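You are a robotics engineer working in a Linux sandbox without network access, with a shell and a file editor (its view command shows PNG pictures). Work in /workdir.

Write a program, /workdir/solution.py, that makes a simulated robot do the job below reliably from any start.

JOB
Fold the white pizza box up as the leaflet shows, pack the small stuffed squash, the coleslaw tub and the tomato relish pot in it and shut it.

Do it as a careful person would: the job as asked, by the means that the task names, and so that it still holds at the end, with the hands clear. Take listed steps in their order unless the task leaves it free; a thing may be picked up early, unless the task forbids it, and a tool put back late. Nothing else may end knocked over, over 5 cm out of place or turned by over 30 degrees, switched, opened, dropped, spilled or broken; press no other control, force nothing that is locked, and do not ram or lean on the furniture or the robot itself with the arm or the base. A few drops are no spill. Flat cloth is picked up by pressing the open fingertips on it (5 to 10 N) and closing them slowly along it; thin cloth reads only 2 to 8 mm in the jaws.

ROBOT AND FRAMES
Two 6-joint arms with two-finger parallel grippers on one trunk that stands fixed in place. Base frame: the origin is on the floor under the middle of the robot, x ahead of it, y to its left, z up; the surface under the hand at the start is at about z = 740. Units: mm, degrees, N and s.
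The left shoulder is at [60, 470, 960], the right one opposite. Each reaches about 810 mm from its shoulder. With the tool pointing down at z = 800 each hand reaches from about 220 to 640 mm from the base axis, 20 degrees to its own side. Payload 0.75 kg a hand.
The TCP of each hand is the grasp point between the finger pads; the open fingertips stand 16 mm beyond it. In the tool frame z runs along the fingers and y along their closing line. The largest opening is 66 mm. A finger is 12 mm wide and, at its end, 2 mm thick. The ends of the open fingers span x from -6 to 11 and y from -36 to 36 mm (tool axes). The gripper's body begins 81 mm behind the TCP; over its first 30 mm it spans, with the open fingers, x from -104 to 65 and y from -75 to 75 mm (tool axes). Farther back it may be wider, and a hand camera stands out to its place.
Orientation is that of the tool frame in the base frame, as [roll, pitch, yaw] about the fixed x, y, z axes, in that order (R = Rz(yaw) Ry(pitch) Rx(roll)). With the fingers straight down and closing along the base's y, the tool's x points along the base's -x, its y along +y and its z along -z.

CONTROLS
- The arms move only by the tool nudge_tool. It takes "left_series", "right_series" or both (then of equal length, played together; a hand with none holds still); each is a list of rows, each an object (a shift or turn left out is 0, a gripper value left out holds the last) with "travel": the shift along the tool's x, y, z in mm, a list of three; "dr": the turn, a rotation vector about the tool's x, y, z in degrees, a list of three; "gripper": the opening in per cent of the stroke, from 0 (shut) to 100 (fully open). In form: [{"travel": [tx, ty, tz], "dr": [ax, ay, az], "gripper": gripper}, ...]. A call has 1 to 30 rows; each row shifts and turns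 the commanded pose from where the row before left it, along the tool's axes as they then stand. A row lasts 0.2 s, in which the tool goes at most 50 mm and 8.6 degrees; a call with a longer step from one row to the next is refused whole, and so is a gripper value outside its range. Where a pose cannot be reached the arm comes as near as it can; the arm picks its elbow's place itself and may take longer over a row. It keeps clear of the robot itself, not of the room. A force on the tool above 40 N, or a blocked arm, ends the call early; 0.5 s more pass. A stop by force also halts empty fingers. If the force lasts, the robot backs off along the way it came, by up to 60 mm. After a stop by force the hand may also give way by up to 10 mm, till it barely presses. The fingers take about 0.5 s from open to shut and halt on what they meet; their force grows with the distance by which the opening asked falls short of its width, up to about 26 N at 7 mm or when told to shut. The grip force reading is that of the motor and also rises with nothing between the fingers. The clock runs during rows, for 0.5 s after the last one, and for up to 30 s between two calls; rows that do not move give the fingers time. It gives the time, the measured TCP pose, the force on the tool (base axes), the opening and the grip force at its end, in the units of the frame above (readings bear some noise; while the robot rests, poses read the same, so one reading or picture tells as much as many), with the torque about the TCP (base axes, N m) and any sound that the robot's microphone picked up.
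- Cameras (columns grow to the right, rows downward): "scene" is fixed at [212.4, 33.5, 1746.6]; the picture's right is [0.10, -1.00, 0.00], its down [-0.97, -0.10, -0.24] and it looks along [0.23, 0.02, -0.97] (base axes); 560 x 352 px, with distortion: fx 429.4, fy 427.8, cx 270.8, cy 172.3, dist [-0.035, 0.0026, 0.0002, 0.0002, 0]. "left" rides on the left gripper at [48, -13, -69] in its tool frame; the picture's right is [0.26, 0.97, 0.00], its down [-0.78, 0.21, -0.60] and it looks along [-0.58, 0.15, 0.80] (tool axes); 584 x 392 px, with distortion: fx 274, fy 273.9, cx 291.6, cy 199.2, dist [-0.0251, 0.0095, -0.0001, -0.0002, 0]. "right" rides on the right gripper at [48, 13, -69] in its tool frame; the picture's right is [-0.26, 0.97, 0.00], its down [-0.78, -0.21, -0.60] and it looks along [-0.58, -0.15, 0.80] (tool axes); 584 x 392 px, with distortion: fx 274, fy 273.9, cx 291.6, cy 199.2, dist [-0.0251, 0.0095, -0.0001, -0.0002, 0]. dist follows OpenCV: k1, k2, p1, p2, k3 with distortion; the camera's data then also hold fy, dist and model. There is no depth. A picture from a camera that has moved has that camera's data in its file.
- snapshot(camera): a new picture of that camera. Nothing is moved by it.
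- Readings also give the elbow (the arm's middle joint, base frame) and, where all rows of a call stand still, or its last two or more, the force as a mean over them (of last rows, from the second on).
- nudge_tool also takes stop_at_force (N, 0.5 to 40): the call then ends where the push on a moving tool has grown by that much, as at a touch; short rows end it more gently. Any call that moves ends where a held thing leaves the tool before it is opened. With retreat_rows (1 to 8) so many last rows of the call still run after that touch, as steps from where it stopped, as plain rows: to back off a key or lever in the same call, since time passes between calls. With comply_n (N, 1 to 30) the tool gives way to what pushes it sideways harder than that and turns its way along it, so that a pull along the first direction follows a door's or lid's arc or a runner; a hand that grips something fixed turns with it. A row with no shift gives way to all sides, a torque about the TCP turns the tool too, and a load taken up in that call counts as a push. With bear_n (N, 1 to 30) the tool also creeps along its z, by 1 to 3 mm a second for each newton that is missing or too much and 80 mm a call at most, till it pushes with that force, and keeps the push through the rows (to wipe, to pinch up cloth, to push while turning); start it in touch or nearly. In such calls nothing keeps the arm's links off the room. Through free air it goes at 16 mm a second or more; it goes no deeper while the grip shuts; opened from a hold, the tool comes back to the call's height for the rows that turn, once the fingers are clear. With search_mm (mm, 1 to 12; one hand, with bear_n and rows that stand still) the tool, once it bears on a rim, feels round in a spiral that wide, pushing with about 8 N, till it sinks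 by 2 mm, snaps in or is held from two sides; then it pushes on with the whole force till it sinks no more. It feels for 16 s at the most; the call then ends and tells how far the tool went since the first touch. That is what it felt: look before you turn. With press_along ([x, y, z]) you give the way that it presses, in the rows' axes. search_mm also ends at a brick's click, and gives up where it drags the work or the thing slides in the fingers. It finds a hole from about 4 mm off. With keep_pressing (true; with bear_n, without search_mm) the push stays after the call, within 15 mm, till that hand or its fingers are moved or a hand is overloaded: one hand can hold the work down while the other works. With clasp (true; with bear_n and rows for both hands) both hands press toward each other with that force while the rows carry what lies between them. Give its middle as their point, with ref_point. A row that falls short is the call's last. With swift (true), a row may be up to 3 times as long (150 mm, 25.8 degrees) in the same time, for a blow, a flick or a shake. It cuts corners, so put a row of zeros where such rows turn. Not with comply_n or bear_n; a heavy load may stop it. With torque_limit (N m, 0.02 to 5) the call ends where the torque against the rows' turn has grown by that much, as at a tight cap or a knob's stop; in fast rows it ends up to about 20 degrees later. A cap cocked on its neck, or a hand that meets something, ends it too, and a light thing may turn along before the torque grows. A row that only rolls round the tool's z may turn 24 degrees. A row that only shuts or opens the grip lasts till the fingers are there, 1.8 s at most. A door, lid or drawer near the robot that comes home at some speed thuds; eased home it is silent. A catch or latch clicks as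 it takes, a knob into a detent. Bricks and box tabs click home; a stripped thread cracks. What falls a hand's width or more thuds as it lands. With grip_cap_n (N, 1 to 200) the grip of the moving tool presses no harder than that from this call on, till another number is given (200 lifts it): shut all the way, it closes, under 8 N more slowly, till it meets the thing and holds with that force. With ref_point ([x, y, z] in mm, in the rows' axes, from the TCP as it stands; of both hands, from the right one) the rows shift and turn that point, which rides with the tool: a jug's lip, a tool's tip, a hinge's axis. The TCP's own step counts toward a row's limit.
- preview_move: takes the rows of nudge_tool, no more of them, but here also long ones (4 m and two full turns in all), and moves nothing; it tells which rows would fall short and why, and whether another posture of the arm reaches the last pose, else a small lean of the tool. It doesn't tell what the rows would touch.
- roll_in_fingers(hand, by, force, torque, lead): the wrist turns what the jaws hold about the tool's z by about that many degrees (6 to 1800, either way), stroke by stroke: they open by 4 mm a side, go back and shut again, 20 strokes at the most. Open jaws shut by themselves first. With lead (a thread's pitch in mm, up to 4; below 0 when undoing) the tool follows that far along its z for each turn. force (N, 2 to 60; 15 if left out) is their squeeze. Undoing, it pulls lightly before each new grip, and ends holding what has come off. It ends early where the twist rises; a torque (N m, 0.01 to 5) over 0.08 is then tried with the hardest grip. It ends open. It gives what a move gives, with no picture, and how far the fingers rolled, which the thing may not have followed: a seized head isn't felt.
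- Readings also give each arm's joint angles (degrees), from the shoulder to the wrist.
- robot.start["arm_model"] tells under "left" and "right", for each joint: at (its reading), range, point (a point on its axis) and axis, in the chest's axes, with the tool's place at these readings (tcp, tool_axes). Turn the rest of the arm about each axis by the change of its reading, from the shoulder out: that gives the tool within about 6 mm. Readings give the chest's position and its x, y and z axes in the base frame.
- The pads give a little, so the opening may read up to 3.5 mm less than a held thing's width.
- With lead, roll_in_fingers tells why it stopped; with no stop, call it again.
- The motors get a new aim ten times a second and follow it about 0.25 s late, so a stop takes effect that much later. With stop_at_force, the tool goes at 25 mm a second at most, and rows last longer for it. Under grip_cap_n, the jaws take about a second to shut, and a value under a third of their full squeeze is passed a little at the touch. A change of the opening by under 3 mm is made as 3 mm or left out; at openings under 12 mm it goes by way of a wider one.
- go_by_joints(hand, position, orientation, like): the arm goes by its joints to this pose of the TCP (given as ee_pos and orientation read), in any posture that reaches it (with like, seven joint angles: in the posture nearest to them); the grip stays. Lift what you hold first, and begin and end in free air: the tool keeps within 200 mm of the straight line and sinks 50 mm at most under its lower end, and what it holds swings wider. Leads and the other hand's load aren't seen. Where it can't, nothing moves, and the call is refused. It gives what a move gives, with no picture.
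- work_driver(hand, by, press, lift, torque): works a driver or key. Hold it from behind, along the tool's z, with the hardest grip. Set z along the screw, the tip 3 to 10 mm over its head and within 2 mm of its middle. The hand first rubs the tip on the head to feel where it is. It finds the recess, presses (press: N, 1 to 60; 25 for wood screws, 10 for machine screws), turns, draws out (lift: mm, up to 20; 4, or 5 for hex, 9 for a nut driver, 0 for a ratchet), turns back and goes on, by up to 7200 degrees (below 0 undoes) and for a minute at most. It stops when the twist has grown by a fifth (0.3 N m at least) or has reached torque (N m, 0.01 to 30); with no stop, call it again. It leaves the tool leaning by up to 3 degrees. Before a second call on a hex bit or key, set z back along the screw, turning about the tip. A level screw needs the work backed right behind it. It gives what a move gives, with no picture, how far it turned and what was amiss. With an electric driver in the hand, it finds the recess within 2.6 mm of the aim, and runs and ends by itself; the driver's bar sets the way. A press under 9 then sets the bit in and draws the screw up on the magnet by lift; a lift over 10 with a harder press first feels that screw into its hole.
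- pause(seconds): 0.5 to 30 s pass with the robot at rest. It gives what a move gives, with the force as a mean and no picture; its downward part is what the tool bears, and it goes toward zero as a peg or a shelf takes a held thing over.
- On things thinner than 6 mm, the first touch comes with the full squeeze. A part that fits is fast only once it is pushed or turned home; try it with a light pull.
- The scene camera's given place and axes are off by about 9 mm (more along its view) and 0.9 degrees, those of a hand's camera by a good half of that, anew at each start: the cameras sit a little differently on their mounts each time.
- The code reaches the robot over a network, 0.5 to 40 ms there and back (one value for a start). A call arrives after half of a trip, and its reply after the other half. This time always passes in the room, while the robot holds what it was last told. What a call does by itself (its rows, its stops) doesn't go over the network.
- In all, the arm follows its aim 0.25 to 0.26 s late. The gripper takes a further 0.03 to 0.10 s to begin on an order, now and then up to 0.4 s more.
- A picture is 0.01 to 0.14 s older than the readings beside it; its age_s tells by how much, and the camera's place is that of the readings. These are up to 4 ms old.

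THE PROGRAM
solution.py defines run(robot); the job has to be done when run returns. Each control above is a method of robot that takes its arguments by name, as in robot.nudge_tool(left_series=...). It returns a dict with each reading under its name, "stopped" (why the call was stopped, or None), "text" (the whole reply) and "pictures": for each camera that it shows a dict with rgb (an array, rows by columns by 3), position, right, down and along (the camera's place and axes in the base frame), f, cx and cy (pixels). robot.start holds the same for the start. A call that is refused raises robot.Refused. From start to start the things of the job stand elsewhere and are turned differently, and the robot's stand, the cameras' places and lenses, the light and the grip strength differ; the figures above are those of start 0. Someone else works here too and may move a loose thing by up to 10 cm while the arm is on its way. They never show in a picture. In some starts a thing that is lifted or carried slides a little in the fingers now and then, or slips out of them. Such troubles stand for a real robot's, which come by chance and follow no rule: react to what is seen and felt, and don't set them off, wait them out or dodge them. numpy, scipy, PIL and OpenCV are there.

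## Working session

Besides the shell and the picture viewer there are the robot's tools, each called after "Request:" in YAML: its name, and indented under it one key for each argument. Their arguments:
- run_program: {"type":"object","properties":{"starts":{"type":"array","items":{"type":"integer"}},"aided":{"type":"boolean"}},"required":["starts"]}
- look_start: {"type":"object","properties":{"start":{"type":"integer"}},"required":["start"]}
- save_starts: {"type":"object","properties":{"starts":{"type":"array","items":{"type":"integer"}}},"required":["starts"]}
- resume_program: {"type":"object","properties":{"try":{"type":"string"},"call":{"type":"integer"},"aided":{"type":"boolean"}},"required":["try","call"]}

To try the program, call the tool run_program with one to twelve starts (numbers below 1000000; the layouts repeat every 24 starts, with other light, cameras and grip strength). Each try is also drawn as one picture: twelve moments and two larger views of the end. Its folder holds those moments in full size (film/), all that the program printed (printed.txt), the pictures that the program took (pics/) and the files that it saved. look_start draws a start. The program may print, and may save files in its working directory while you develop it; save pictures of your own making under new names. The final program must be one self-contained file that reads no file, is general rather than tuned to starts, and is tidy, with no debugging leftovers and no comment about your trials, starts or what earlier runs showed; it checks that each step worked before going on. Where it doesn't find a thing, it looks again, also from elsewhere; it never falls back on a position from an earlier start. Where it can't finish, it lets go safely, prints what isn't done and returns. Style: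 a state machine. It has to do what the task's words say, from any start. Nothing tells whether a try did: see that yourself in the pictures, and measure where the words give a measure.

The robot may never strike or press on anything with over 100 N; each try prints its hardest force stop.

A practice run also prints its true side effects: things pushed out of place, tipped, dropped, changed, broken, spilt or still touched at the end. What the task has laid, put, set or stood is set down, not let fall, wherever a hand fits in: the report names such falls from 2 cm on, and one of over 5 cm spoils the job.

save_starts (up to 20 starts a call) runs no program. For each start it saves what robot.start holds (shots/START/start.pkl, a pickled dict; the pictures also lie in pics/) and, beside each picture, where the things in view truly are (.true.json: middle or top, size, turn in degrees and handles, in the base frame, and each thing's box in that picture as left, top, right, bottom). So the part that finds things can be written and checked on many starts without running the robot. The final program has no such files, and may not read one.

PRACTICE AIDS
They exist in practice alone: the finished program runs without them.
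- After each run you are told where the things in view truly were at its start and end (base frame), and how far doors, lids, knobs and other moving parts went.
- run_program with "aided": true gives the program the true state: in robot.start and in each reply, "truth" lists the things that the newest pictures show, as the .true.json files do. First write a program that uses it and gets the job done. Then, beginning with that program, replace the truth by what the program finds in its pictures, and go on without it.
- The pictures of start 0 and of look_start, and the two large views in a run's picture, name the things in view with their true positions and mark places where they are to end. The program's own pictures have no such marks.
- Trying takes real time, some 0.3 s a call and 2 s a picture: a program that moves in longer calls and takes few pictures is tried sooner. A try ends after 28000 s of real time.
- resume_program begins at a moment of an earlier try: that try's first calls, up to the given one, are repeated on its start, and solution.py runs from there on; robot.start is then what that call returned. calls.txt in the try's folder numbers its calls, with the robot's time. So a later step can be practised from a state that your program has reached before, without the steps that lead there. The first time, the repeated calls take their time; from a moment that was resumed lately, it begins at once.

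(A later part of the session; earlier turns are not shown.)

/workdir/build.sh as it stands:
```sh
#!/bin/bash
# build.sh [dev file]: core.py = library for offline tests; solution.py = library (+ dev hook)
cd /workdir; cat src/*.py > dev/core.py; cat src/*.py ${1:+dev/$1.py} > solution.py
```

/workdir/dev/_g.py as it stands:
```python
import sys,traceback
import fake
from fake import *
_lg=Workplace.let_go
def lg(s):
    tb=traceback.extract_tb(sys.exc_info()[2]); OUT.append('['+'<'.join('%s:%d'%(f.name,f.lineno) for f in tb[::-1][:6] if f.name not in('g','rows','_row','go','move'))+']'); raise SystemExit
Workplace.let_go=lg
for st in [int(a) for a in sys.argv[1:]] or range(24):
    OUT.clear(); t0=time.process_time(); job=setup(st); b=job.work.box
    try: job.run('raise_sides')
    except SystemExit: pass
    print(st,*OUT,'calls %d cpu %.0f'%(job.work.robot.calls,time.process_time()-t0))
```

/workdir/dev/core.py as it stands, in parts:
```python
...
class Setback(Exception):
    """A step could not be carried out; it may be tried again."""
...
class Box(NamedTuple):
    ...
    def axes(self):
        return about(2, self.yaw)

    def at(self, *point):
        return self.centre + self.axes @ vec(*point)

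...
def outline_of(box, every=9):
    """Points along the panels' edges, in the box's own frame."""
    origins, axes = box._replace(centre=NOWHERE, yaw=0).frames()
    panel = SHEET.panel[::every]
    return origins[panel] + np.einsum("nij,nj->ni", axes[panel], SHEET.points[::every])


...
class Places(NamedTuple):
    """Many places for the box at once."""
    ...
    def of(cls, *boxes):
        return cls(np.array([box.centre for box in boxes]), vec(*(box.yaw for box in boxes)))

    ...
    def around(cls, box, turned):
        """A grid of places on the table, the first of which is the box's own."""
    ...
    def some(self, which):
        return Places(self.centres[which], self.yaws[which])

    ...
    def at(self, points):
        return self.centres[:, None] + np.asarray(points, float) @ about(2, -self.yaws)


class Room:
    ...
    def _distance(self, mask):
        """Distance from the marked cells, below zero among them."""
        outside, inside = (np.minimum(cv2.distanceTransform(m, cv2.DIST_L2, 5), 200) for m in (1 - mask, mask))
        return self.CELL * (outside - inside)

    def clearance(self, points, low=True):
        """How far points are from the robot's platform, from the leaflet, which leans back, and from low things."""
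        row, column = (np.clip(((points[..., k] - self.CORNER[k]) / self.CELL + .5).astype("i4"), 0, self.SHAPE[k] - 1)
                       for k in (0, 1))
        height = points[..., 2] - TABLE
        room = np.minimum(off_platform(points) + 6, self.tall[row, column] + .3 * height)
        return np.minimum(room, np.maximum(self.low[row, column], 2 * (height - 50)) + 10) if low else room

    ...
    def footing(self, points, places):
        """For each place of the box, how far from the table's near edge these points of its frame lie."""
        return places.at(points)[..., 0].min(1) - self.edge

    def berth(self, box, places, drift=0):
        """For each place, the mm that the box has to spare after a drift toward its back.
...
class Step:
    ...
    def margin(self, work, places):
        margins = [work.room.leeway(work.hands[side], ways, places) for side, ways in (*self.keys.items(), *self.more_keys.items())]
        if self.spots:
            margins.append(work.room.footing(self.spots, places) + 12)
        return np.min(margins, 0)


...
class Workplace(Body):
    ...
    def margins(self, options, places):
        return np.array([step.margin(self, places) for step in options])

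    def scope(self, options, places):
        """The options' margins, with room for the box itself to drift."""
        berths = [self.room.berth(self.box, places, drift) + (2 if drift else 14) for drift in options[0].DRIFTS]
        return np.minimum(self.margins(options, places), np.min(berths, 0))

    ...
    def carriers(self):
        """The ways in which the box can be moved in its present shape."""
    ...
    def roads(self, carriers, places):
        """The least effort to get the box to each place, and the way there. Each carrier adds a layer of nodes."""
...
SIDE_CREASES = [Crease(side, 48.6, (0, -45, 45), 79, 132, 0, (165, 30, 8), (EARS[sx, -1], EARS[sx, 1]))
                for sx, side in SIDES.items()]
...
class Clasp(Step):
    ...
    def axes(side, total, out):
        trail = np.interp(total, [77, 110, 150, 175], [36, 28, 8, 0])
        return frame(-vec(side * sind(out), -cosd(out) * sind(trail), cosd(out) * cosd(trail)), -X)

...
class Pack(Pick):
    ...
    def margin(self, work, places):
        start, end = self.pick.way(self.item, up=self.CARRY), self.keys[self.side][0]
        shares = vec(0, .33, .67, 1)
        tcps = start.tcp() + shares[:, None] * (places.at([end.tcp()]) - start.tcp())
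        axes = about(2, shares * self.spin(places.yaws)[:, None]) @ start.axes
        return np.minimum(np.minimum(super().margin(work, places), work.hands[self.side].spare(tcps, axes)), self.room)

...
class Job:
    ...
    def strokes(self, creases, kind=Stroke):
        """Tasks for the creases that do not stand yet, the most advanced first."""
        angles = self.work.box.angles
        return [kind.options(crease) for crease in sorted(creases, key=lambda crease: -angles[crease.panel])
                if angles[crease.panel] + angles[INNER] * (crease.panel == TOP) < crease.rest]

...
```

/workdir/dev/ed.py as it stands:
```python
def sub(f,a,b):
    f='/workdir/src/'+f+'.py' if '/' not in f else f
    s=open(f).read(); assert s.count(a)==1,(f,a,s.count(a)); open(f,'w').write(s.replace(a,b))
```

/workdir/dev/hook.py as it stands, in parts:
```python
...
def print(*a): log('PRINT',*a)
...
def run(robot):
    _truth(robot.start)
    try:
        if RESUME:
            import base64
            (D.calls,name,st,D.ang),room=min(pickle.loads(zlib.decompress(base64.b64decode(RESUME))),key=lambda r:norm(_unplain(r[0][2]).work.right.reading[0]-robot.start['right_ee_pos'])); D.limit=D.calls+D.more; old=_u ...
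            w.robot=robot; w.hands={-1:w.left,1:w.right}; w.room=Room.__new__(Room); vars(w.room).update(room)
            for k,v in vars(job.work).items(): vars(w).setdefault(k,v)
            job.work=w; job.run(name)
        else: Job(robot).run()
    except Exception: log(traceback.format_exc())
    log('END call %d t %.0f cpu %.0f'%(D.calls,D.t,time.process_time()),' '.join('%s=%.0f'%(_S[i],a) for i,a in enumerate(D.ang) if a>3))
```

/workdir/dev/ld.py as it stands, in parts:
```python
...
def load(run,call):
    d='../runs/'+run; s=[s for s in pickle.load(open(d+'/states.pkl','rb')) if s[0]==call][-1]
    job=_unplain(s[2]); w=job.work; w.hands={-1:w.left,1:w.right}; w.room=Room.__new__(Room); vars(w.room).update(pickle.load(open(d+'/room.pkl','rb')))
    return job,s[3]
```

```bash
cd /workdir; cat src/e_room.py; sed -n 1,215p src/g_fold.py
```

```text
# ---------------------------------------------------------------- the room

def outline_of(box, every=9):
    """Points along the panels' edges, in the box's own frame."""
    origins, axes = box._replace(centre=NOWHERE, yaw=0).frames()
    panel = SHEET.panel[::every]
    return origins[panel] + np.einsum("nij,nj->ni", axes[panel], SHEET.points[::every])


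def hull_of(way):
    """Points on the outside of a hand that stands at a waypoint."""
    narrowing = np.sign(HULL[:, 1]) * (HULL[:, 2] > -60) * (OPEN - way.width) / 2
    return way.tcp() + (HULL - np.outer(narrowing, Y)) @ way.axes.T


def gap(way, points):
    """About how near a hand that stands at a waypoint comes to any of these points."""
    hull, lens = hull_of(way), way.tcp() + np.array([(66, 28, -66), (66, -28, -66)]) @ way.axes.T
    parts = hull[HULL[:, 2] >= -81], np.vstack([hull[HULL[:, 2] <= -81], lens])
    faces = [ConvexHull(part).equations for part in parts]
    return min((points @ face[:, :3].T + face[:, 3]).max(1).min() for face in faces)


class Places(NamedTuple):
    """Many places for the box at once."""
    centres: np.ndarray
    yaws: np.ndarray

    @classmethod
    def of(cls, *boxes):
        return cls(np.array([box.centre for box in boxes]), vec(*(box.yaw for box in boxes)))

    @classmethod
    def around(cls, box, turned):
        """A grid of places on the table, the first of which is the box's own."""
        def line(own, pitch, low, high):
            return [*np.arange(own, max(high, own + 1), pitch), *np.arange(own - pitch, low, -pitch)]

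        x, y, yaw = np.array(list(itertools.product(line(box.centre[0], 12, 295, 545), line(box.centre[1], 20, -440, 55),
                                                    line(box.yaw, 10, -105, 45) if turned else [box.yaw]))).T
        return cls(np.column_stack([x, y, np.full(len(x), TABLE)]), yaw)

    def some(self, which):
        return Places(self.centres[which], self.yaws[which])

    def neighbours(self):
        """The pairs of places that lie next to each other, and how far apart they are."""
        spots = np.column_stack([self.centres[:, :2], self.yaws])
        a, b = cKDTree(spots / (12, 20, 10)).query_pairs(1.8, output_type="ndarray").T
        return a, b, norm((spots[a] - spots[b]) * (1, 1, 3))

    def at(self, points):
        return self.centres[:, None] + np.asarray(points, float) @ about(2, -self.yaws)


class Room:
    """A map of the table top: its near edge, the tall leaflet, and all else that is not bare."""

    CELL = 4
    CORNER = vec(0, -1100)
    SHAPE = 260, 460

    def __init__(self, box, views):
        cells = self.CORNER + self.CELL * np.moveaxis(np.indices(self.SHAPE), 0, -1)
        cells = np.dstack([cells, np.full(self.SHAPE, TABLE)])
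        bare, white, card = np.zeros((3, *self.SHAPE), "u1")
        for panel in PANELS:
            corners = np.array([box.at(*corner, 0)[:2] for corner in panel.outline])
            cv2.fillConvexPoly(card, np.int32((corners - self.CORNER) / self.CELL + .5)[:, ::-1], 1)
        for view in views:
            pixels, steep = view.pixels(cells), unit(view.eye - cells)[..., 2] > .35
            green = cv2.erode((view.green > .55).astype("f4") * (1 - view.hidden), np.ones((3, 3), "u1"))
            bright = (view.channels[0] < -np.log(110) / .3) * (1 - view.hidden)
            bare |= steep & (view.sample(green, pixels) > .5)
            white |= steep & (view.sample(bright, pixels) > .5)
        self.edge = self.CORNER[0] + self.CELL * np.argmax(bare.sum(1) > 25)
        clear = bare | self._morph(card, cv2.MORPH_DILATE, 20) | (cells[..., 0] < self.edge + 8)
        things = self._morph(1 - self._morph(clear, cv2.MORPH_CLOSE, 28), cv2.MORPH_CLOSE, 20)
        white = self._morph(self._morph(white & things, cv2.MORPH_CLOSE, 12), cv2.MORPH_OPEN, 76)
        count, labels = cv2.connectedComponents(white)
        tall = np.zeros(self.SHAPE, "u1")
        if count > 1:
            sheet = cv2.findNonZero((labels == 1 + np.bincount(labels.ravel())[1:].argmax()).astype("u1"))
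            tall = things & self._morph(cv2.fillConvexPoly(tall, cv2.convexHull(sheet), 1), cv2.MORPH_DILATE, 76)
        self.tall, self.low = self._distance(tall), self._distance(things & (1 - tall))

    def _morph(self, mask, operation, size):
        return cv2.morphologyEx(mask, operation, cv2.getStructuringElement(cv2.MORPH_ELLIPSE, (size // self.CELL,) * 2))

    def _distance(self, mask):
        """Distance from the marked cells, below zero among them."""
        outside, inside = (np.minimum(cv2.distanceTransform(m, cv2.DIST_L2, 5), 200) for m in (1 - mask, mask))
        return self.CELL * (outside - inside)

    def clearance(self, points, low=True):
        """How far points are from the robot's platform, from the leaflet, which leans back, and from low things."""
        row, column = (np.clip(((points[..., k] - self.CORNER[k]) / self.CELL + .5).astype("i4"), 0, self.SHAPE[k] - 1)
                       for k in (0, 1))
        height = points[..., 2] - TABLE
        room = np.minimum(off_platform(points) + 6, self.tall[row, column] + .3 * height)
        return np.minimum(room, np.maximum(self.low[row, column], 2 * (height - 50)) + 10) if low else room

    def leeway(self, hand, ways, places, low=True):
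        """For each place of the box, the mm that a hand has to spare along these waypoints of the box's frame."""
        spare = hand.spare(places.at([way.tcp() for way in ways]),
                           about(2, places.yaws)[:, None] @ np.array([way.axes for way in ways]))
        for way in ways:
            spare = np.minimum(spare, self.clearance(places.at(hull_of(way)), low).min(1) + 8)
        return spare

    def footing(self, points, places):
        """For each place of the box, how far from the table's near edge these points of its frame lie."""
        return places.at(points)[..., 0].min(1) - self.edge

    def berth(self, box, places, drift=0):
        """For each place, the mm that the box has to spare after a drift toward its back.

        Its flaps may overhang the table's near edge.
        """
        floor = [(x * SIDE_X, y * WALL_Y - drift, 0) for x in (-1, 1) for y in (-1, 1)]
        return np.minimum(self.clearance(places.at(outline_of(box) - Y * drift)).min(1) + 5, self.footing(floor, places) + 40)


# ---------------------------------------------------------------- folding

class Crease(NamedTuple):
    """How a panel is bent up. Card springs back by about half, so it is bent well past where it is to rest."""
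    panel: int
    length: float
    places: tuple  # along the crease
    rest: float  # the least angle at which it has to stay
    goal: float  # of a stroke
    hold: float = 0
    sweep: tuple = ()  # goal, radius and hold of the stroke that folds a panel over once it stands
    beside: tuple = ()
    first: tuple = (30, 12)  # tilt and squeeze of the first stroke, in which only friction holds the edge
    squeeze: float = 9


FRONT_EARS = (NEAR_FRONT_EAR, FAR_FRONT_EAR)
SIDE_CREASES = [Crease(side, 48.6, (0, -45, 45), 79, 132, 0, (165, 30, 8), (EARS[sx, -1], EARS[sx, 1]))
                for sx, side in SIDES.items()]
# Squeezed harder, the roll buckles at the inner wall's crease instead.
ROLL_CREASE = Crease(TOP, 53, (-10, 15), 71, 135, 2, (150, 28, 3), (INNER, *FRONT_EARS), (44, 8), 8)
# The stroke that takes the front wall upright has to begin from well up.
WALL_CREASE = Crease(FRONT, 51, (-10, 15), 25, 66, beside=(TOP, INNER, NEAR_SIDE, FAR_SIDE, *FRONT_EARS))
UPRIGHT_CREASE = WALL_CREASE._replace(rest=43, goal=86, hold=22)
LID_CREASES = [*(Crease(wing, 40.2, (0, -25, 25), 41, 88, 5) for wing in WINGS.values()),
               Crease(FLAP, 40.5, (0, -45, 45), 95, 125, 0, (178, 27, 2))]


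class Stroke(Step):
    """The open fingers straddle a crease: the inner one holds the card down, the outer one takes the panel's edge up."""
    PRESS, STEEPEST, DEEPEST = 25, 47, 46
    ASIDE, LOW = 6, 20  # a panel that looks lower than this may be lying flat

    def __init__(self, crease, along, finger):
        panel = PANELS[crease.panel]
        self.crease, self.finger = crease, finger
        self.out, self.axis = panel.out, np.cross(panel.out, Z)
        self.middle = panel.crease + along * self.axis + Z * CARD / 2
        self.inset = 14  # of the inner fingertip, from the crease
        self.keys, self.spots = {1: [self.way(-7, OPEN, aside=self.ASIDE / 2)]}, [self.middle + self.out * (crease.length + 5)]
        self.inset = 40
        self.keys[1] += [self.way(0, OPEN, up=75), self.way(24, 50), self.way(self.STEEPEST, 40)]

    @classmethod
    def options(cls, crease):
        return [cls(crease, along, finger) for along in crease.places for finger in (1, -1)]

    def way(self, tilt, width, press=0, up=0, aside=0, grip=None):
        return Way(self.middle + self.out * (aside - self.inset) + Z * up, turn(self.axis * tilt) @ frame(-Z, self.out * self.finger),
                   width, -self.finger, -Z * press - self.out * 2 * (press > 20), grip)

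    def widest(self, rest):
        """The inset at which the outer finger just clears the edge of a panel at this angle."""
        return OPEN - self.crease.length * (1 if rest < self.LOW else cosd(rest) - .1 * sind(rest))

    def span(self, angle, tilt):
        """The opening with the panel at this angle and its edge on the outer finger, which tapers."""
        length, inset = self.crease.length, self.inset
        height = length * sind(angle - tilt) - inset * sind(tilt)
        return inset * cosd(tilt) + length * cosd(angle - tilt) - .1 * height + CARD / 2 * abs(sind(angle - tilt))

    def carried(self, rest, tilt):
        """The panel's angle if its edge stays where it first met the outer finger."""
        return tilt + np.degrees(np.arcsin(np.minimum(1, self.inset * sind(tilt) / self.crease.length + sind(rest))))

    def carry_out(self, work):
        hand, crease = work.right, self.crease
        self.inset = min(self.widest(work.box.angles[crease.panel]) - 4, self.DEEPEST)
        work.approach(hand, self.way(0, OPEN, up=work.ceiling(), aside=self.ASIDE))
        level = self.land(work)
        rest = work.box.angles[crease.panel]
        if crease.sweep and rest > 52:
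            reached = self.sweep(work, *crease.sweep)
            for ear in set(crease.beside) & set(EARS.values()) if crease in SIDE_CREASES else ():
                work.box = work.box.bent(ear, -9, 5)  # splayed by the floor
        else:
            reached = self.bend(work, rest, level)
        self.straighten(work, rest)
        work.expect(crease.panel, max(rest, .58 * (reached - 8)), crease.beside)
        work.withdraw(hand, [self.way(3, OPEN), self.way(3, OPEN, up=5, aside=-4),
                             self.way(0, OPEN, up=work.ceiling() + 10, aside=-4)], [crease.panel])
        if work.box.angles[crease.panel] < min(rest + 3, crease.rest):
            raise Setback("the card did not come up")

    def land(self, work):
        """Set the inner fingertip down and check where; returns the tilt at which the stroke begins."""
        hand, aside = work.right, self.ASIDE
        for _ in range(3):
            rest = work.box.angles[self.crease.panel]
            self.inset = min(self.widest(rest) - 4, self.DEEPEST)
            if rest < self.LOW:
                work.home_in(hand, work.placed([self.way(-2, OPEN, up=16, aside=aside), self.way(-7, OPEN, up=11)]))
                level = self.rock(work)
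            else:
                work.home_in(hand, work.placed([self.way(0, OPEN, up=10, aside=aside), self.way(0, OPEN, up=6)]))
                work.touch(hand, self.way(0, OPEN, 16))
                work.see(hand, [HELD])
                level = 0
            self.inset = (self.middle - work.box.local(hand.tip(-self.finger))) @ self.out
            if 4 < self.inset < self.widest(work.box.angles[self.crease.panel]) + 1 and (rest >= self.LOW or level < -.6):
                return self.load(work, level, rest < self.LOW)
            work.move(hand, work.placed([self.way(0, OPEN), self.way(0, OPEN, up=10)]))
            aside = 0
        raise Setback("the fingers do not come down across the crease")

    def rock(self, work):
        """Touch the table with the outer fingertip and the card with the inner; returns the tilt at which both touch."""
        hand = work.right
        work.bear(hand, work.placed([self.way(-7, OPEN, up=5), self.way(-7, OPEN, 20, up=5)]))
        on_table = hand.joints
        work.bear(hand, work.placed([self.way(1, OPEN, 20)]))
        hand.raised(TABLE + CARD - hand.tip(-self.finger)[2])
        work.see(hand, [HELD])
        return np.degrees((hand.tip(self.finger, on_table)[2] - hand.tip(-self.finger)[2]) / OPEN)

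    def tilt(self, work):
        along = work.right.pose()[1][:, 2] @ work.box.axes
        return atand(along @ self.out, -along[2])

    def load(self, work, level, flat):
        """Bear on the card, with the outer fingertip right down if the panel is flat; returns the tilt to ask for."""
        asked = level
        work.bear(work.right, work.placed([self.way(asked, OPEN, self.PRESS)]))
        for _ in range(2):
            if flat and self.tilt(work) > level + .4:
                asked -= min(self.tilt(work) - level, 1.5)
                work.bear(work.right, work.placed([self.way(asked, OPEN, self.PRESS)]))
        return asked

    def bend(self, work, rest, level):
        """Pinch the edge and lean inward about the inner fingertip; returns about how far the panel got."""
        hand, goal = work.right, self.crease.goal
        steepest, squeeze = self.crease.first if rest < 7 else (self.STEEPEST, self.crease.squeeze)
        tilts, slack = np.arange(10, steepest + 1), np.clip(self.inset, 6, 11)
        top = tilts[min(np.searchsorted(self.carried(rest, tilts), goal), len(tilts) - 1)]
        ways = []
        for tilt in np.linspace(level, top, 10):
            angle = min(goal, self.carried(rest, tilt), tilt + max(45, rest + (goal - top - rest) * tilt / top))
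            width = self.span(angle, tilt)
            ways.append(self.way(tilt, width - 2 * bool(ways), self.PRESS, grip=max(width - slack, self.span(goal, tilt) - 3)))
        work.bear(hand, work.placed(ways[:1] * 3), grip_cap_n=squeeze * (1 + .1 * min(work.setbacks, 2)))
        went_on = work.bear(hand, work.placed(ways[1:4]))
        if rest < self.LOW and hand.squeeze < 2:
            return rest  # the edge has slipped from the finger
        if not (went_on and work.bear(hand, work.placed(ways[4:]))):
            return (rest + angle) / 2
        if goal > 100 and angle > top + 42:
            widths = np.linspace(hand.opening, self.span(goal, top), 5)[[1, 2, 3, 4, 4]]
            work.move(hand, work.placed([self.way(top, width, self.PRESS) for width in widths]), swing=6, grip_cap_n=14)
            angle = goal
        if self.crease.hold and angle > goal - 10:
            work.wait(self.crease.hold)
        return angle

    def sweep(self, work, goal, radius, hold):
        """Fold a standing panel over with the outer fingertip on its face."""
        poses = [(15, 62), (28, 54)]
        for angle in np.linspace(110, goal, 6):
            out, up = self.inset + radius * cosd(angle) + 2.4 * sind(angle), radius * sind(angle) - 2.4 * cosd(angle) - 1.4
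            poses.append((min(self.STEEPEST, atand(up, out)), np.hypot(out, up)))
        if work.bear(work.right, work.placed([self.way(*pose, self.PRESS - 2) for pose in poses]), grip_cap_n=200):
            work.wait(hold)
            work.move(work.right, work.placed([self.way(tilt, width + 3, 18) for tilt, width in poses[-2:0:-1]]))
        return goal

    def straighten(self, work, rest):
        """Let the panel spring back and stand the hand upright again, still holding the card down."""
        hand = work.right
        top, width = max(self.tilt(work), 1), hand.opening
        ways = [self.way(top, width, 20, grip=width + 4)]
        for share in np.linspace(1, 0, int(top / 8) + 2)[1:]:
            ways.append(self.way(top * share, OPEN - max(0, 62 - width) * share ** (4 if rest < 7 else 1.4), 18))
        work.move(hand, work.placed(ways))


class WallStroke(Stroke):
    """The front wall is raised by its top corner. Once it is upright, the inner finger eases the roll back open a little."""
    STEEPEST, ASIDE = 45, 12

    def bend(self, work, rest, level):
        reached, hand = super().bend(work, rest, level), work.right
        for side in SIDES.values():
            work.box = work.box.bent(side, min(work.box.angles[side], 78), 5)  # the ears ride up on the wall
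        if reached > 76:
            ways = work.placed([self.way(tilt, self.span(reached + 2 * (tilt < 20), tilt), self.PRESS)
                                for tilt in (40, 33, 26, 19, 12, 6, 3)])
            if work.bear(hand, ways[:4], each=2, grip_cap_n=10) and work.bear(hand, ways[4:], each=2, grip_cap_n=14):
                work.wait(8)
            work.box = work.box.bent(TOP, 64, 5)
        return reached


class Orbit(Step):
    """One fingertip holds the floor down near a corner while the other goes round it and pushes the ear in, low down.

    Places are given from the corner: along the flat ear, inward, and with a lean that keeps the finger off the ear's top.
    """
    ANCHOR, PRESS, HOLD, REST, LEAST = (-30, 25), 23, 3, 66, 54
    PATH = [(12, -26, 6), (29, -4, 14), (30, 4, 14), (29, 12, 14), (25.5, 20, 12), (20, 26.5, 9), (12.5, 32, 6),
            (4, 35, 3), (-5.5, 36, 0), (-16, 33.5, 0)]
    BACK = [(-5.5, 36, 0), (4, 36, 0), (22, 25, 0)]

    def __init__(self, corner, finger):
        self.corner, self.finger = corner, finger
        self.keys = {1: [self.way(self.PATH[0], up=75)] + [self.way(place) for place in self.PATH[:2] + self.PATH[3::3]]}
        self.spots = [self.keys[1][1].point]

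    @classmethod
    def options(cls, corner):
        return [cls(corner, finger) for finger in (1, -1)]

    def way(self, place, press=0, up=0):
        (sx, sy), (along, inward, leaning) = self.corner, place
```

View /workdir/runs/105_start94/film.png

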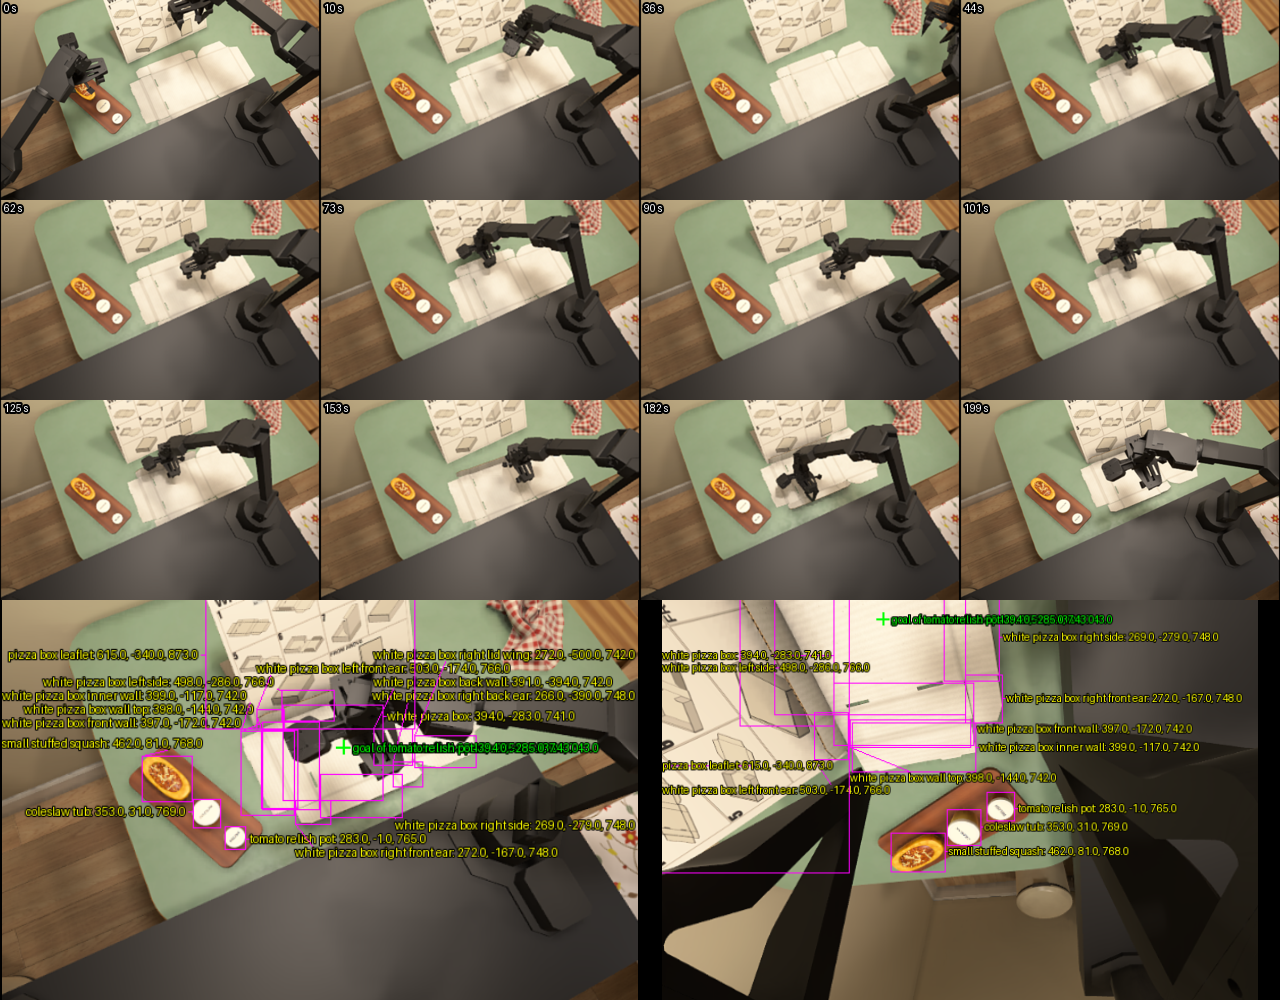

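```bash
cd /workdir; cat dev/ld.py; cat dev/all.sh; cat dev/fake.py; ls runs | grep -E "start(22|46|70|94)$"
```

```text
# ld.load('101_start8',607) -> job
from core import *
import pickle, core
np.set_printoptions(precision=1,suppress=True,linewidth=200)
def _unplain(o):
    if isinstance(o,tuple) and len(o)==3 and isinstance(o[0],str):
        if o[0]=='dict': return {_unplain(k):_unplain(v) for k,v in o[2]}
        c=vars(core)[o[1]]
        if o[0]=='nt': return c(*map(_unplain,o[2]))
        x=c.__new__(c); vars(x).update({k:_unplain(v) for k,v in o[2].items()}); return x
    if isinstance(o,dict): return {k:_unplain(v) for k,v in o.items()}
    return o
def load(run,call):
    d='../runs/'+run; s=[s for s in pickle.load(open(d+'/states.pkl','rb')) if s[0]==call][-1]
    job=_unplain(s[2]); w=job.work; w.hands={-1:w.left,1:w.right}; w.room=Room.__new__(Room); vars(w.room).update(pickle.load(open(d+'/room.pkl','rb')))
    return job,s[3]
cd /workdir; ./build.sh; cd dev; export OMP_NUM_THREADS=1 OPENBLAS_NUM_THREADS=1
python3 _g.py 0 1 2 3 4 5 6 7 8 9 10 11 > /tmp/a.txt 2>&1 & python3 _g.py 12 13 14 15 16 17 18 19 20 21 22 23 > /tmp/b.txt 2>&1; wait; cat /tmp/a.txt /tmp/b.txt | sed 's/FRONT FRONT/FRONT/'
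# planner dry run with a perfect robot: fake.py [-v] starts...
from core import *
import core,pickle,sys,time,glob,json
np.set_printoptions(precision=0,suppress=True,linewidth=200)
class Robot:
    class Refused(Exception): pass
    def __init__(s,st):
        s.start=pickle.load(open(f'../shots/{st}/start.pkl','rb')); s.t=0; s.calls=0
        s.p={h:[vec(*s.start[h+'_ee_pos']),Rotation.from_euler('xyz',s.start[h+'_orientation'],degrees=True).as_matrix(),66.] for h in('left','right')}
    def reply(s):
        r=dict(text='',stopped=None); s.calls+=1
        for h,(p,R,w) in s.p.items(): r.update({h+'_ee_pos':p,h+'_orientation':Rotation.from_matrix(R).as_euler('xyz',degrees=True),h+'_opening':w,h+'_gripper_force':8,h+'_contact_force':[0,0,0]})
        return r
    def pause(s,seconds): s.t+=seconds; return s.reply()
    def nudge_tool(s,**k):
        for h in s.p:
            for row in k.get(h+'_series',[]):
                p,R,w=s.p[h]; s.p[h]=[p+R@row['travel'],R@turn(row.get('dr',[0,0,0])),max(row['gripper']*.66,3) if 'gripper' in row else w]
        s.t+=.5+.2*max(len(v) for n,v in k.items() if n.endswith('series')); return s.reply()
core.COMPLIANCE[:]=0; core.BACKLASH[:]=1e-6
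def see(s,hand,doubts=None,shapes=()): s.box=s.box._replace(doubts=np.full(15,1.)); s.robot.t+=1; return True
Workplace.see=see
def expect(s,panel,angle,beside=()):
    b=s.box; a=b.angles[panel]
    if panel in(1,2):
        angle=min(angle,83); b=b.moved(b.axes@X*(4 if panel==1 else -7))
    if panel==7: angle=min(angle,48); b=b.moved(b.axes@Y*-5)
    s.box=b.bent(panel,angle,1)
Workplace.expect=expect
core.Stroke.rock=lambda s,w:-2.4
_l=Lock.carry_out
def lock(s,w):
    _l(s,w)
Lock.carry_out=lock
Workplace.align=lambda s,h,x:None
Workplace.moved_meanwhile=lambda s:False
Workplace.check_packing=lambda s:None
_pu=Lock.push_up
Lock.push_up=lambda s,w:(_pu(s,w),True)[1]
_ro=Lock.roll_over
Lock.roll_over=lambda s,w:(_ro(s,w),True)[1]
_fe=Lock.free_ears
Lock.free_ears=lambda s,w:(_fe(s,w),True)[1]
def decide(s,h,sh): s.box=sh[0]._replace(doubts=np.full(15,1.))
Workplace.decide=decide
def calibrate(s,h):
    n=len(list(s.viewpoints(h))); h.calibrated=True
    if n<5: OUT.append('views%d'%n)
Workplace.calibrate=calibrate
def find_food(s,foods):
    s.park(s.hands.values(),s.ceiling())
    for f in foods: s.items[f]=s.true[f]
Workplace.find_food=find_food
Workplace.spot=lambda s,h,i:s.items[i.food]
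def take(s,w,h):
    w.glide(h,[s.pick.way(s.item)]); OUT.append('%s%s%d/%d'%(s.item.food.name[:2]+'F'*isinstance(s,Fetch),h.name[0].upper(),s.pick.tilt,s.pick.roll)); return 50
Pick.take=take
Pick.carry=lambda s,w,h,ways,**k:w.move(h,ways)
_seat=Lock.seat
def seat(s,w): _seat(s,w); w.heard="click"; return True
Lock.seat=seat
core.print=lambda *a:OUT.append('"%s"'%a[0][-34:]) if 'shut.' not in a[0] and not (OUT and OUT[-1][1:-1]==a[0][-34:]) else 0
V='-v' in sys.argv; OUT=[]
_c=Workplace.choose
def choose(s,t,l=()):
    st=_c(s,t,l)
    if not st: return st
    m=st.margin(s,Places.of(s.box))[0]; n=type(st).__name__[:4]+str(getattr(st,'crease',[''])[0])
    if V: print('   ',n,'%.0f'%m,s.box.centre[:2],round(s.box.yaw))
    if m<25: OUT.append('%s!%.0f'%(n,m))
    return st
Workplace.choose=choose
for c in(Drag,Slide):
    def wrap_(f):
        def g(s,w,p): OUT.append('>'+'L'*(s.side<0)+'%.0f,%.0f,%.0f'%(*p[-1].centre[:2],p[-1].yaw)); return f(s,w,p)
        return g
    c.carry=wrap_(c.carry)
for n,f in list(vars(Job).items()):
    if callable(f) and f.__code__.co_argcount==1 and n[0]!='_' and n!='locked':
        def w_(f,n):
            def g(s):
                if getattr(s,'now',0)!=n: s.now=n; OUT.append(n.split('_')[-1][:5].upper())
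                return f(s)
            return g
        setattr(Job,n,w_(f,n))
def setup(st):
    job=Job(Robot(st)); w=job.work; T=json.load(open(f'../shots/{st}/pics/000_scene.true.json'))['things']; b=T[0]; w.box=Box(vec(*b['centre'][:2],740),wrap(b['yaw']-180)); job.T=T
    f=sorted(sum((glob.glob(f'../runs/*_start{st+24*k}/room.pkl') for k in range(1)),[]))
    if f: w.room=Room.__new__(Room); vars(w.room).update(pickle.load(open(f[-1],'rb')))
    else:
        from t4 import room_for
        w.room=Room(w.box,[room_for(st)[2]])
    w.true={}
    for g in glob.glob(f'../shots/{st}/pics/*.true.json'):
        for t in json.load(open(g))['things']:
            for f in FOODS:
                if f.name in t['name']: w.true[f]=Item(f,vec(*t['centre'][:2],750),t['yaw']+90)
    w.park(w.hands.values(),80); return job
if __name__=='__main__':
  for st in [int(a) for a in sys.argv[1:] if a!='-v'] or range(24):
    OUT.clear(); t0=time.process_time(); job=setup(st); b=job.work.box; job.run('raise_sides'); print(st,b.centre[:2],round(b.yaw),*OUT,'t=%.0f calls %d cpu %.1f'%(job.work.robot.t,job.work.robot.calls,time.process_time()-t0))
import os
if os.environ.get('TUB'): core.FOODS[:2]=core.FOODS[1::-1]
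003_start22
083_start22
086_start22
087_start22
088_start22
089_start22
090_start22
099_start46
101_start22
104_start22
105_start94
```

```bash
cd /workdir; for r in 099_start46 101_start22; do echo $r; grep "STEP\|CARRY\|PRINT" runs/$r/out.txt | cut -c1-150 | head -28; done; ./build.sh; cd dev; cat > _a.py <<'E'
from ld import *
import sys
from PIL import Image
ims=[]
for run,call in (('105_start94',126),('099_start46',18),('101_start22',18)):
    import pickle
    st=pickle.load(open(f'../runs/{run}/states.pkl','rb'))
    call=call if call>18 else st[1][0]
    job,tr=load(run,call); w=job.work; r=w.room
    im=np.zeros((*r.SHAPE,3),'u1'); im[...,1]=90; im[r.low<=0]=(200,100,0); im[r.tall<=0]=(255,255,255)
    im[:int(r.edge/4)]//=3
    for p in w.box.at(0,0,0)[None]+outline_of(w.box,1)@w.box.axes.T:
        im[int(p[0]/4+.5),int((p[1]+1100)/4+.5)]=(0,0,255)
    ims.append(im[::-1,::-1][60:230,120:400]); print(r.edge,w.right.caution,w.box.centre,w.box.yaw)
Image.fromarray(np.vstack(ims)).resize((840,1530//1),0).save('../v/m.png')
E
python3 _a.py
```

```text
099_start46
 STEP Stroke {'crease': 'fs', 'finger': -1, 'middle': array([101.5, 0.0, 2.8])} margin 16 at [309.3 -287.7] -1 cpu 0.0
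 CARRY Drag [0.0 -72.0 2.8] [305.7 -286.4] -2 -> [317.7 -286.4] -2
 STEP Stroke {'crease': 'fs', 'finger': -1, 'middle': array([101.5, 0.0, 2.8])} margin 17 at [315.4 -284.9] -2 cpu 0.5
 CARRY Drag [0.0 -72.0 2.8] [305.0 -287.6] -2 -> [317.0 -267.6] -2
 STEP Stroke {'crease': 'fs', 'finger': -1, 'middle': array([101.5, 0.0, 2.8])} margin 19 at [315.2 -270.4] -2 cpu 0.5
 STEP Stroke {'crease': 'fs', 'finger': -1, 'middle': array([101.5, 0.0, 2.8])} margin 20 at [308.7 -269.7] -2 cpu 0.2
 CARRY Drag [0.0 -72.0 2.8] [300.0 -274.8] -2 -> [396.0 -274.8] -2
 CARRY Drag [0.0 -72.0 2.8] [329.0 -272.5] -1 -> [401.0 -332.5] -1
 CARRY Drag [0.0 -72.0 2.8] [390.9 -311.9] -1 -> [402.9 -371.9] -1
 STEP Stroke {'crease': 'ns', 'finger': 1, 'middle': array([-101.5, 45.0, 2.8])} margin 17 at [403.8 -357.4] -2 cpu 1.5
 STEP Stroke {'crease': 'ns', 'finger': 1, 'middle': array([-101.5, 45.0, 2.8])} margin 16 at [402.4 -356.6] -2 cpu 0.1
 STEP Stroke {'crease': 'ns', 'finger': 1, 'middle': array([-101.5, 45.0, 2.8])} margin 16 at [404.9 -357.5] -2 cpu 0.1
 STEP Stroke {'crease': 'ns', 'finger': 1, 'middle': array([-101.5, 45.0, 2.8])} margin 15 at [402.9 -359.5] -2 cpu 0.1
 CARRY Slide [-102.8 40.0 28.0] [401.9 -360.1] -2 -> [377.9 -240.1] -2
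 CARRY Slide [-103.4 40.0 28.0] [381.3 -245.9] -4 -> [357.3 -325.9] -14
 CARRY Slide [105.4 -40.0 28.0] [358.2 -319.8] -13 -> [298.2 -259.8] 7
 CARRY Slide [104.4 40.0 28.0] [302.1 -257.6] 8 -> [302.1 -317.6] 8
 STEP Orbit {'corner': (1, 1), 'finger': 1} margin 30 at [301.8 -314.9] 6 cpu 1.7
 STEP Orbit {'corner': (1, -1), 'finger': -1} margin 26 at [302.9 -315.6] 6 cpu 0.0
 CARRY Slide [105.9 -40.0 28.0] [305.8 -317.3] 7 -> [353.8 -277.3] -13
 CARRY Slide [-103.4 40.0 28.0] [359.5 -280.5] -13 -> [383.5 -240.5] -3
 STEP Orbit {'corner': (-1, -1), 'finger': -1} margin 24 at [381.5 -242.0] -4 cpu 1.1
 CARRY Slide [-104.7 40.0 28.0] [380.3 -244.2] -4 -> [368.3 -244.2] -14
 STEP Orbit {'corner': (-1, 1), 'finger': 1} margin 18 at [369.6 -243.7] -13 cpu 0.4
 CARRY Slide [-102.6 40.0 28.0] [364.8 -244.2] -14 -> [364.8 -264.2] -4
 STEP Stroke {'crease': 'wt', 'finger': 1, 'middle': array([15.0, 135.6, 2.8])} margin 39 at [365.7 -265.8] -4 cpu 0.3
 STEP Stroke {'crease': 'wt', 'finger': 1, 'middle': array([15.0, 135.6, 2.8])} margin 38 at [366.1 -267.2] -4 cpu 0.0
 STEP Stroke {'crease': 'wt', 'finger': 1, 'middle': array([15.0, 135.6, 2.8])} margin 39 at [367.4 -266.8] -4 cpu 0.0
101_start22
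 STEP Stroke {'crease': 'fs', 'finger': -1, 'middle': array([101.5, 0.0, 2.8])} margin 16 at [310.1 -287.6] -1 cpu 0.0
 CARRY Drag [0.0 -72.0 2.8] [305.8 -286.4] -2 -> [317.8 -266.4] -2
 STEP Stroke {'crease': 'fs', 'finger': -1, 'middle': array([101.5, 0.0, 2.8])} margin 18 at [309.3 -279.5] -2 cpu 0.5
 CARRY Drag [0.0 -72.0 2.8] [300.6 -280.8] -2 -> [324.6 -240.8] -2
 STEP Stroke {'crease': 'fs', 'finger': -1, 'middle': array([101.5, -45.0, 2.8])} margin 14 at [318.5 -249.0] 0 cpu 0.5
 STEP Stroke {'crease': 'fs', 'finger': -1, 'middle': array([101.5, 0.0, 2.8])} margin 19 at [314.5 -249.3] 0 cpu 0.1
 CARRY Drag [0.0 -72.0 2.8] [309.0 -251.3] -0 -> [405.0 -351.3] -0
 CARRY Drag [0.0 -72.0 2.8] [383.2 -306.4] -1 -> [395.2 -306.4] -1
 STEP Stroke {'crease': 'ns', 'finger': 1, 'middle': array([-101.5, 45.0, 2.8])} margin 5 at [391.8 -306.7] -1 cpu 1.0
PRINT raise sides: a move fell short
 CARRY Drag [0.0 -72.0 2.8] [390.3 -307.9] -1 -> [402.3 -347.9] -1
 STEP Stroke {'crease': 'ns', 'finger': 1, 'middle': array([-101.5, 45.0, 2.8])} margin 12 at [401.9 -338.1] -1 cpu 0.4
 STEP Stroke {'crease': 'ns', 'finger': 1, 'middle': array([-101.5, 45.0, 2.8])} margin 11 at [401.6 -338.3] -1 cpu 0.1
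 STEP Stroke {'crease': 'ns', 'finger': 1, 'middle': array([-101.5, 45.0, 2.8])} margin 11 at [401.7 -339.5] -1 cpu 0.1
 STEP Stroke {'crease': 'ns', 'finger': 1, 'middle': array([-101.5, 45.0, 2.8])} margin 7 at [398.7 -341.8] -1 cpu 0.1
 CARRY Slide [-102.7 40.0 28.0] [397.6 -343.2] -1 -> [361.6 -323.2] -11
 CARRY Slide [104.4 -40.0 28.0] [362.8 -325.9] -11 -> [302.8 -245.9] 9
 CARRY Slide [103.7 40.0 28.0] [311.7 -242.4] 7 -> [299.7 -262.4] 7
 STEP Orbit {'corner': (1, 1), 'finger': 1} margin 27 at [300.7 -261.3] 7 cpu 1.5
 STEP Orbit {'corner': (1, -1), 'finger': -1} margin 26 at [299.4 -261.5] 7 cpu 0.0
 CARRY Slide [106.2 -40.0 28.0] [300.3 -264.4] 7 -> [360.3 -264.4] -13
 CARRY Slide [-103.9 40.0 28.0] [363.3 -258.7] -12 -> [387.3 -238.7] -2
 STEP Orbit {'corner': (-1, -1), 'finger': -1} margin 20 at [383.7 -241.6] -4 cpu 0.9
 CARRY Slide [-104.3 40.0 28.0] [379.6 -245.3] -3 -> [367.6 -245.3] -13
 STEP Orbit {'corner': (-1, 1), 'finger': 1} margin 13 at [366.7 -246.9] -13 cpu 0.4
 CARRY Slide [-102.9 40.0 28.0] [362.7 -246.6] -14 -> [374.7 -266.6] -4
 STEP Stroke {'crease': 'wt', 'finger': 1, 'middle': array([15.0, 135.6, 2.8])} margin 36 at [373.2 -264.3] -4 cpu 0.3
 STEP Stroke {'crease': 'wt', 'finger': 1, 'middle': array([15.0, 135.6, 2.8])} margin 36 at [374.5 -262.7] -4 cpu 0.0
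156.0 8 [ 390.6 -279.3  740. ] -1.2223533765296302
156.0 0 [ 309.3 -287.7  740. ] -1.3995295282962998
156.0 0 [ 310.1 -287.6  740. ] -1.4980270006799814
```

View /workdir/v/m.png

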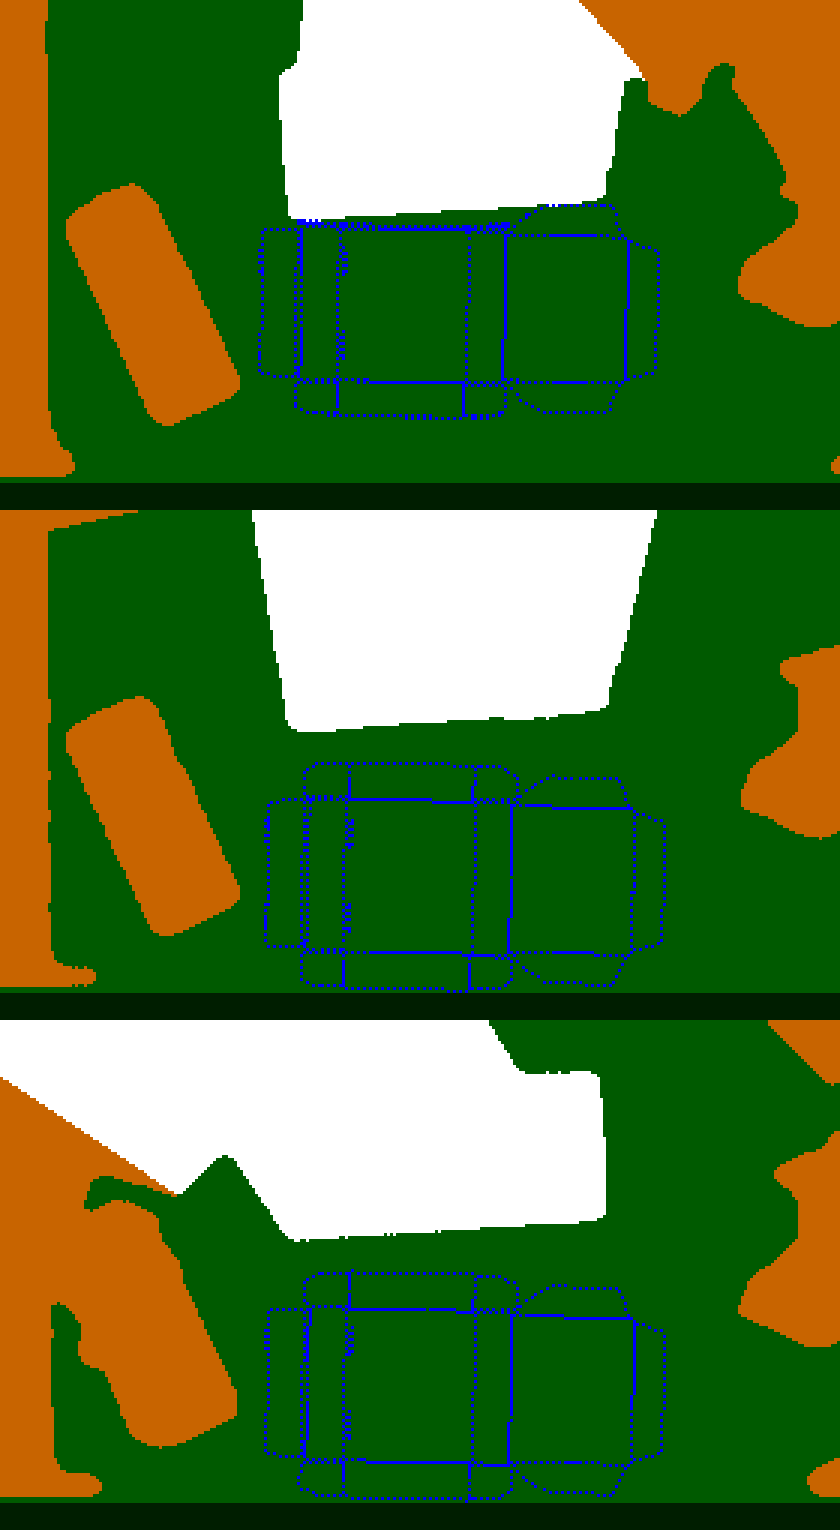

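```bash
cd /workdir/dev; cat > _a.py <<'E'
from ld import *
job,tr=load('105_start94',119); w=job.work; r=w.room
tasks=job.strokes(SIDE_CREASES)
for cau in (0,):
    w.right.caution=cau
    print(w.scope(tasks[0],Places.of(w.box))[:,0], w.margins(tasks[0],Places.of(w.box))[:,0], r.berth(w.box,Places.of(w.box)))
    car=w.carriers(); print([(type(c).__name__,c.side,round(c.margin(w,Places.of(w.box))[0])) for c in car])
    P=Places.around(w.box,True); sc=w.scope(tasks[0],P).max(0); be=r.berth(w.box,P); ok=be>min(0,be[0]-3); P2=P.some(ok); sc=sc[ok]
    ef,prev=w.roads(car,P2); ef=ef[:len(sc)]
    for i in np.argsort(-sc)[:25]: print(P2.centres[i,:2],round(P2.yaws[i]),'%.0f'%sc[i],'berth %.0f'%be[ok][i],ef[i])
    f=np.isfinite(ef); print('reach')
    for i in np.flatnonzero(f)[np.argsort(-sc[f])[:10]]: print(P2.centres[i,:2],round(P2.yaws[i]),'%.0f'%sc[i],'berth %.0f'%be[ok][i],ef[i])
E
python3 _a.py
```

```text
[3.9 3.8 3.3 3.3 4.7 4.5] [3.9 3.8 3.3 3.3 4.7 4.5] [3.4]
[('Slide', -1, -49), ('Slide', -1, -49), ('Slide', -1, -50), ('Slide', -1, -50), ('Slide', -1, -49), ('Slide', -1, -49), ('Slide', 1, -15), ('Slide', 1, -15), ('Slide', 1, -8), ('Slide', 1, -9), ('Slide', 1, -19), ('Slide', 1, -19), ('Drag', 1, 49), ('Drag', 1, 49), ('Drag', 1, 48)]
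[ 390.9 -399.4] -1 5 berth 1 566.0
[ 390.9 -379.4] -1 5 berth 15 545.0
[ 390.9 -359.4] -1 5 berth 15 524.0
[ 378.9 -419.4] -11 5 berth 7 975.4576484979287
[ 390.9 -339.4] -1 5 berth 11 503.0
[ 378.9 -399.4] -11 5 berth 9 954.4576484979287
[ 390.9 -319.4] -1 5 berth 11 482.0
[ 390.9 -299.4] -1 5 berth 3 461.0
[ 378.9 -379.4] -11 5 berth 3 940.9187811670987
[ 390.9 -279.4] -1 5 berth 3 0.0
[ 390.9 -259.4] -1 5 berth 9 461.0
[ 390.9 -239.4] -1 5 berth 1 482.0
[ 378.9 -359.4] -11 5 berth 3 938.2914227381435
[ 378.9 -339.4] -11 4 berth 1 926.9676151587623
[ 378.9 -239.4] -11 4 berth 9 971.2812412952014
[ 378.9 -379.4] 9 -5 berth 9 1008.3112303175247
[ 354.9 -399.4] 19 -6 berth 1 933.3507430721647
[ 378.9 -399.4] -1 -7 berth 6 569.3238075793812
[ 378.9 -379.4] -1 -7 berth 26 548.3238075793812
[ 378.9 -399.4] 9 -7 berth 6 1007.447096895642
[ 378.9 -359.4] -1 -7 berth 27 527.3238075793812
[ 366.9 -419.4] -11 -7 berth 19 934.9714227381436
[ 378.9 -339.4] -1 -7 berth 23 506.3238075793812
[ 378.9 -319.4] -1 -7 berth 23 485.3238075793812
[ 366.9 -399.4] -11 -7 berth 21 913.9714227381436
reach
[ 390.9 -399.4] -1 5 berth 1 566.0
[ 390.9 -379.4] -1 5 berth 15 545.0
[ 390.9 -359.4] -1 5 berth 15 524.0
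[ 378.9 -419.4] -11 5 berth 7 975.4576484979287
[ 390.9 -339.4] -1 5 berth 11 503.0
[ 378.9 -399.4] -11 5 berth 9 954.4576484979287
[ 390.9 -319.4] -1 5 berth 11 482.0
[ 390.9 -299.4] -1 5 berth 3 461.0
[ 378.9 -379.4] -11 5 berth 3 940.9187811670987
[ 390.9 -279.4] -1 5 berth 3 0.0
```

```bash
cd /workdir/dev; cat > _f.py <<'E'
from ed import sub
sub('g_fold','(178, 27, 2))]','(178, 27, 3.5))]')
sub('e_room','''        self.tall, self.low = self._distance(tall), self._distance(things & (1 - tall))
''','''        self.tall, self.low = self._distance(tall), self._distance(things & (1 - tall))
        self.give = 0  # by how much the box may come nearer to things, where there is no other way
''')
sub('e_room','''        return np.minimum(self.clearance(places.at(outline_of(box) - Y * drift)).min(1) + 5, self.footing(floor, places) + 40)
''','''        return np.minimum(self.clearance(places.at(outline_of(box) - Y * drift)).min(1) + 5 + self.give,
                          self.footing(floor, places) + 40)
''')
sub('f_work','''    def carriers(self):
''','''    def make_do(self):
        """Ask for less room from now on, for the box and for the hands."""
        self.room.give = min(self.room.give + 5, 15)
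        for hand in self.hands.values():
            hand.caution = max(hand.caution - 2, 0)

    def carriers(self):
''')
sub('j_main','''            if not step:
                raise Setback("there is no room to work at the box")
''','''            if not step:
                self.work.make_do()
                raise Setback("there is no room to work at the box")
''')
sub('j_main','PATIENCE = 22','PATIENCE = 28')
sub('../dev/hook' if 0 else 'e_room','''    SHAPE = 260, 460
''','''    SHAPE = 260, 460
''')
E
python3 _f.py; cd ..; sed -i 's/w.room=Room.__new__(Room); vars(w.room).update(room)/w.room=Room.__new__(Room); w.room.give=0; vars(w.room).update(room)/' dev/hook.py; sed -i 's/w.room=Room.__new__(Room); vars/w.room=Room.__new__(Room); w.room.give=0; vars/' dev/ld.py dev/fake.py; cat res.py; python3 res.py 105_start89:480 105_start94:126 limit=800
```

```text
# res.py RUN_startK:CALL ... [stop=state] [x=devfile]: solution.py that resumes the states saved at those calls
import sys,pickle,zlib,base64,subprocess,glob
opt=dict(a.split('=') for a in sys.argv[1:] if '=' in a); out=[]
for a in sys.argv[1:]:
    if '=' in a: continue
    r,c=a.split(':'); d='runs/'+r; S=[s for s in pickle.load(open(d+'/states.pkl','rb')) if s[0]==int(c)]
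    if 'state' in opt: S[-1]=(S[-1][0],opt['state'],*S[-1][2:])
    out.append((S[-1],pickle.load(open(d+'/room.pkl','rb')))); print(d,S[-1][:2])
subprocess.run(['./build.sh','hook'])
open('solution.py','a').write('RESUME=%r\n'%base64.b64encode(zlib.compress(pickle.dumps(out)))+('D.stop=%r\n'%opt['stop'] if 'stop' in opt else '')+'D.more=%s\n'%opt.get('limit',120)+(open('dev/%s.py'%opt['x']).read() if 'x' in opt else ''))
runs/105_start89 (480, 'raise_lid')
runs/105_start94 (126, 'raise_sides')
```

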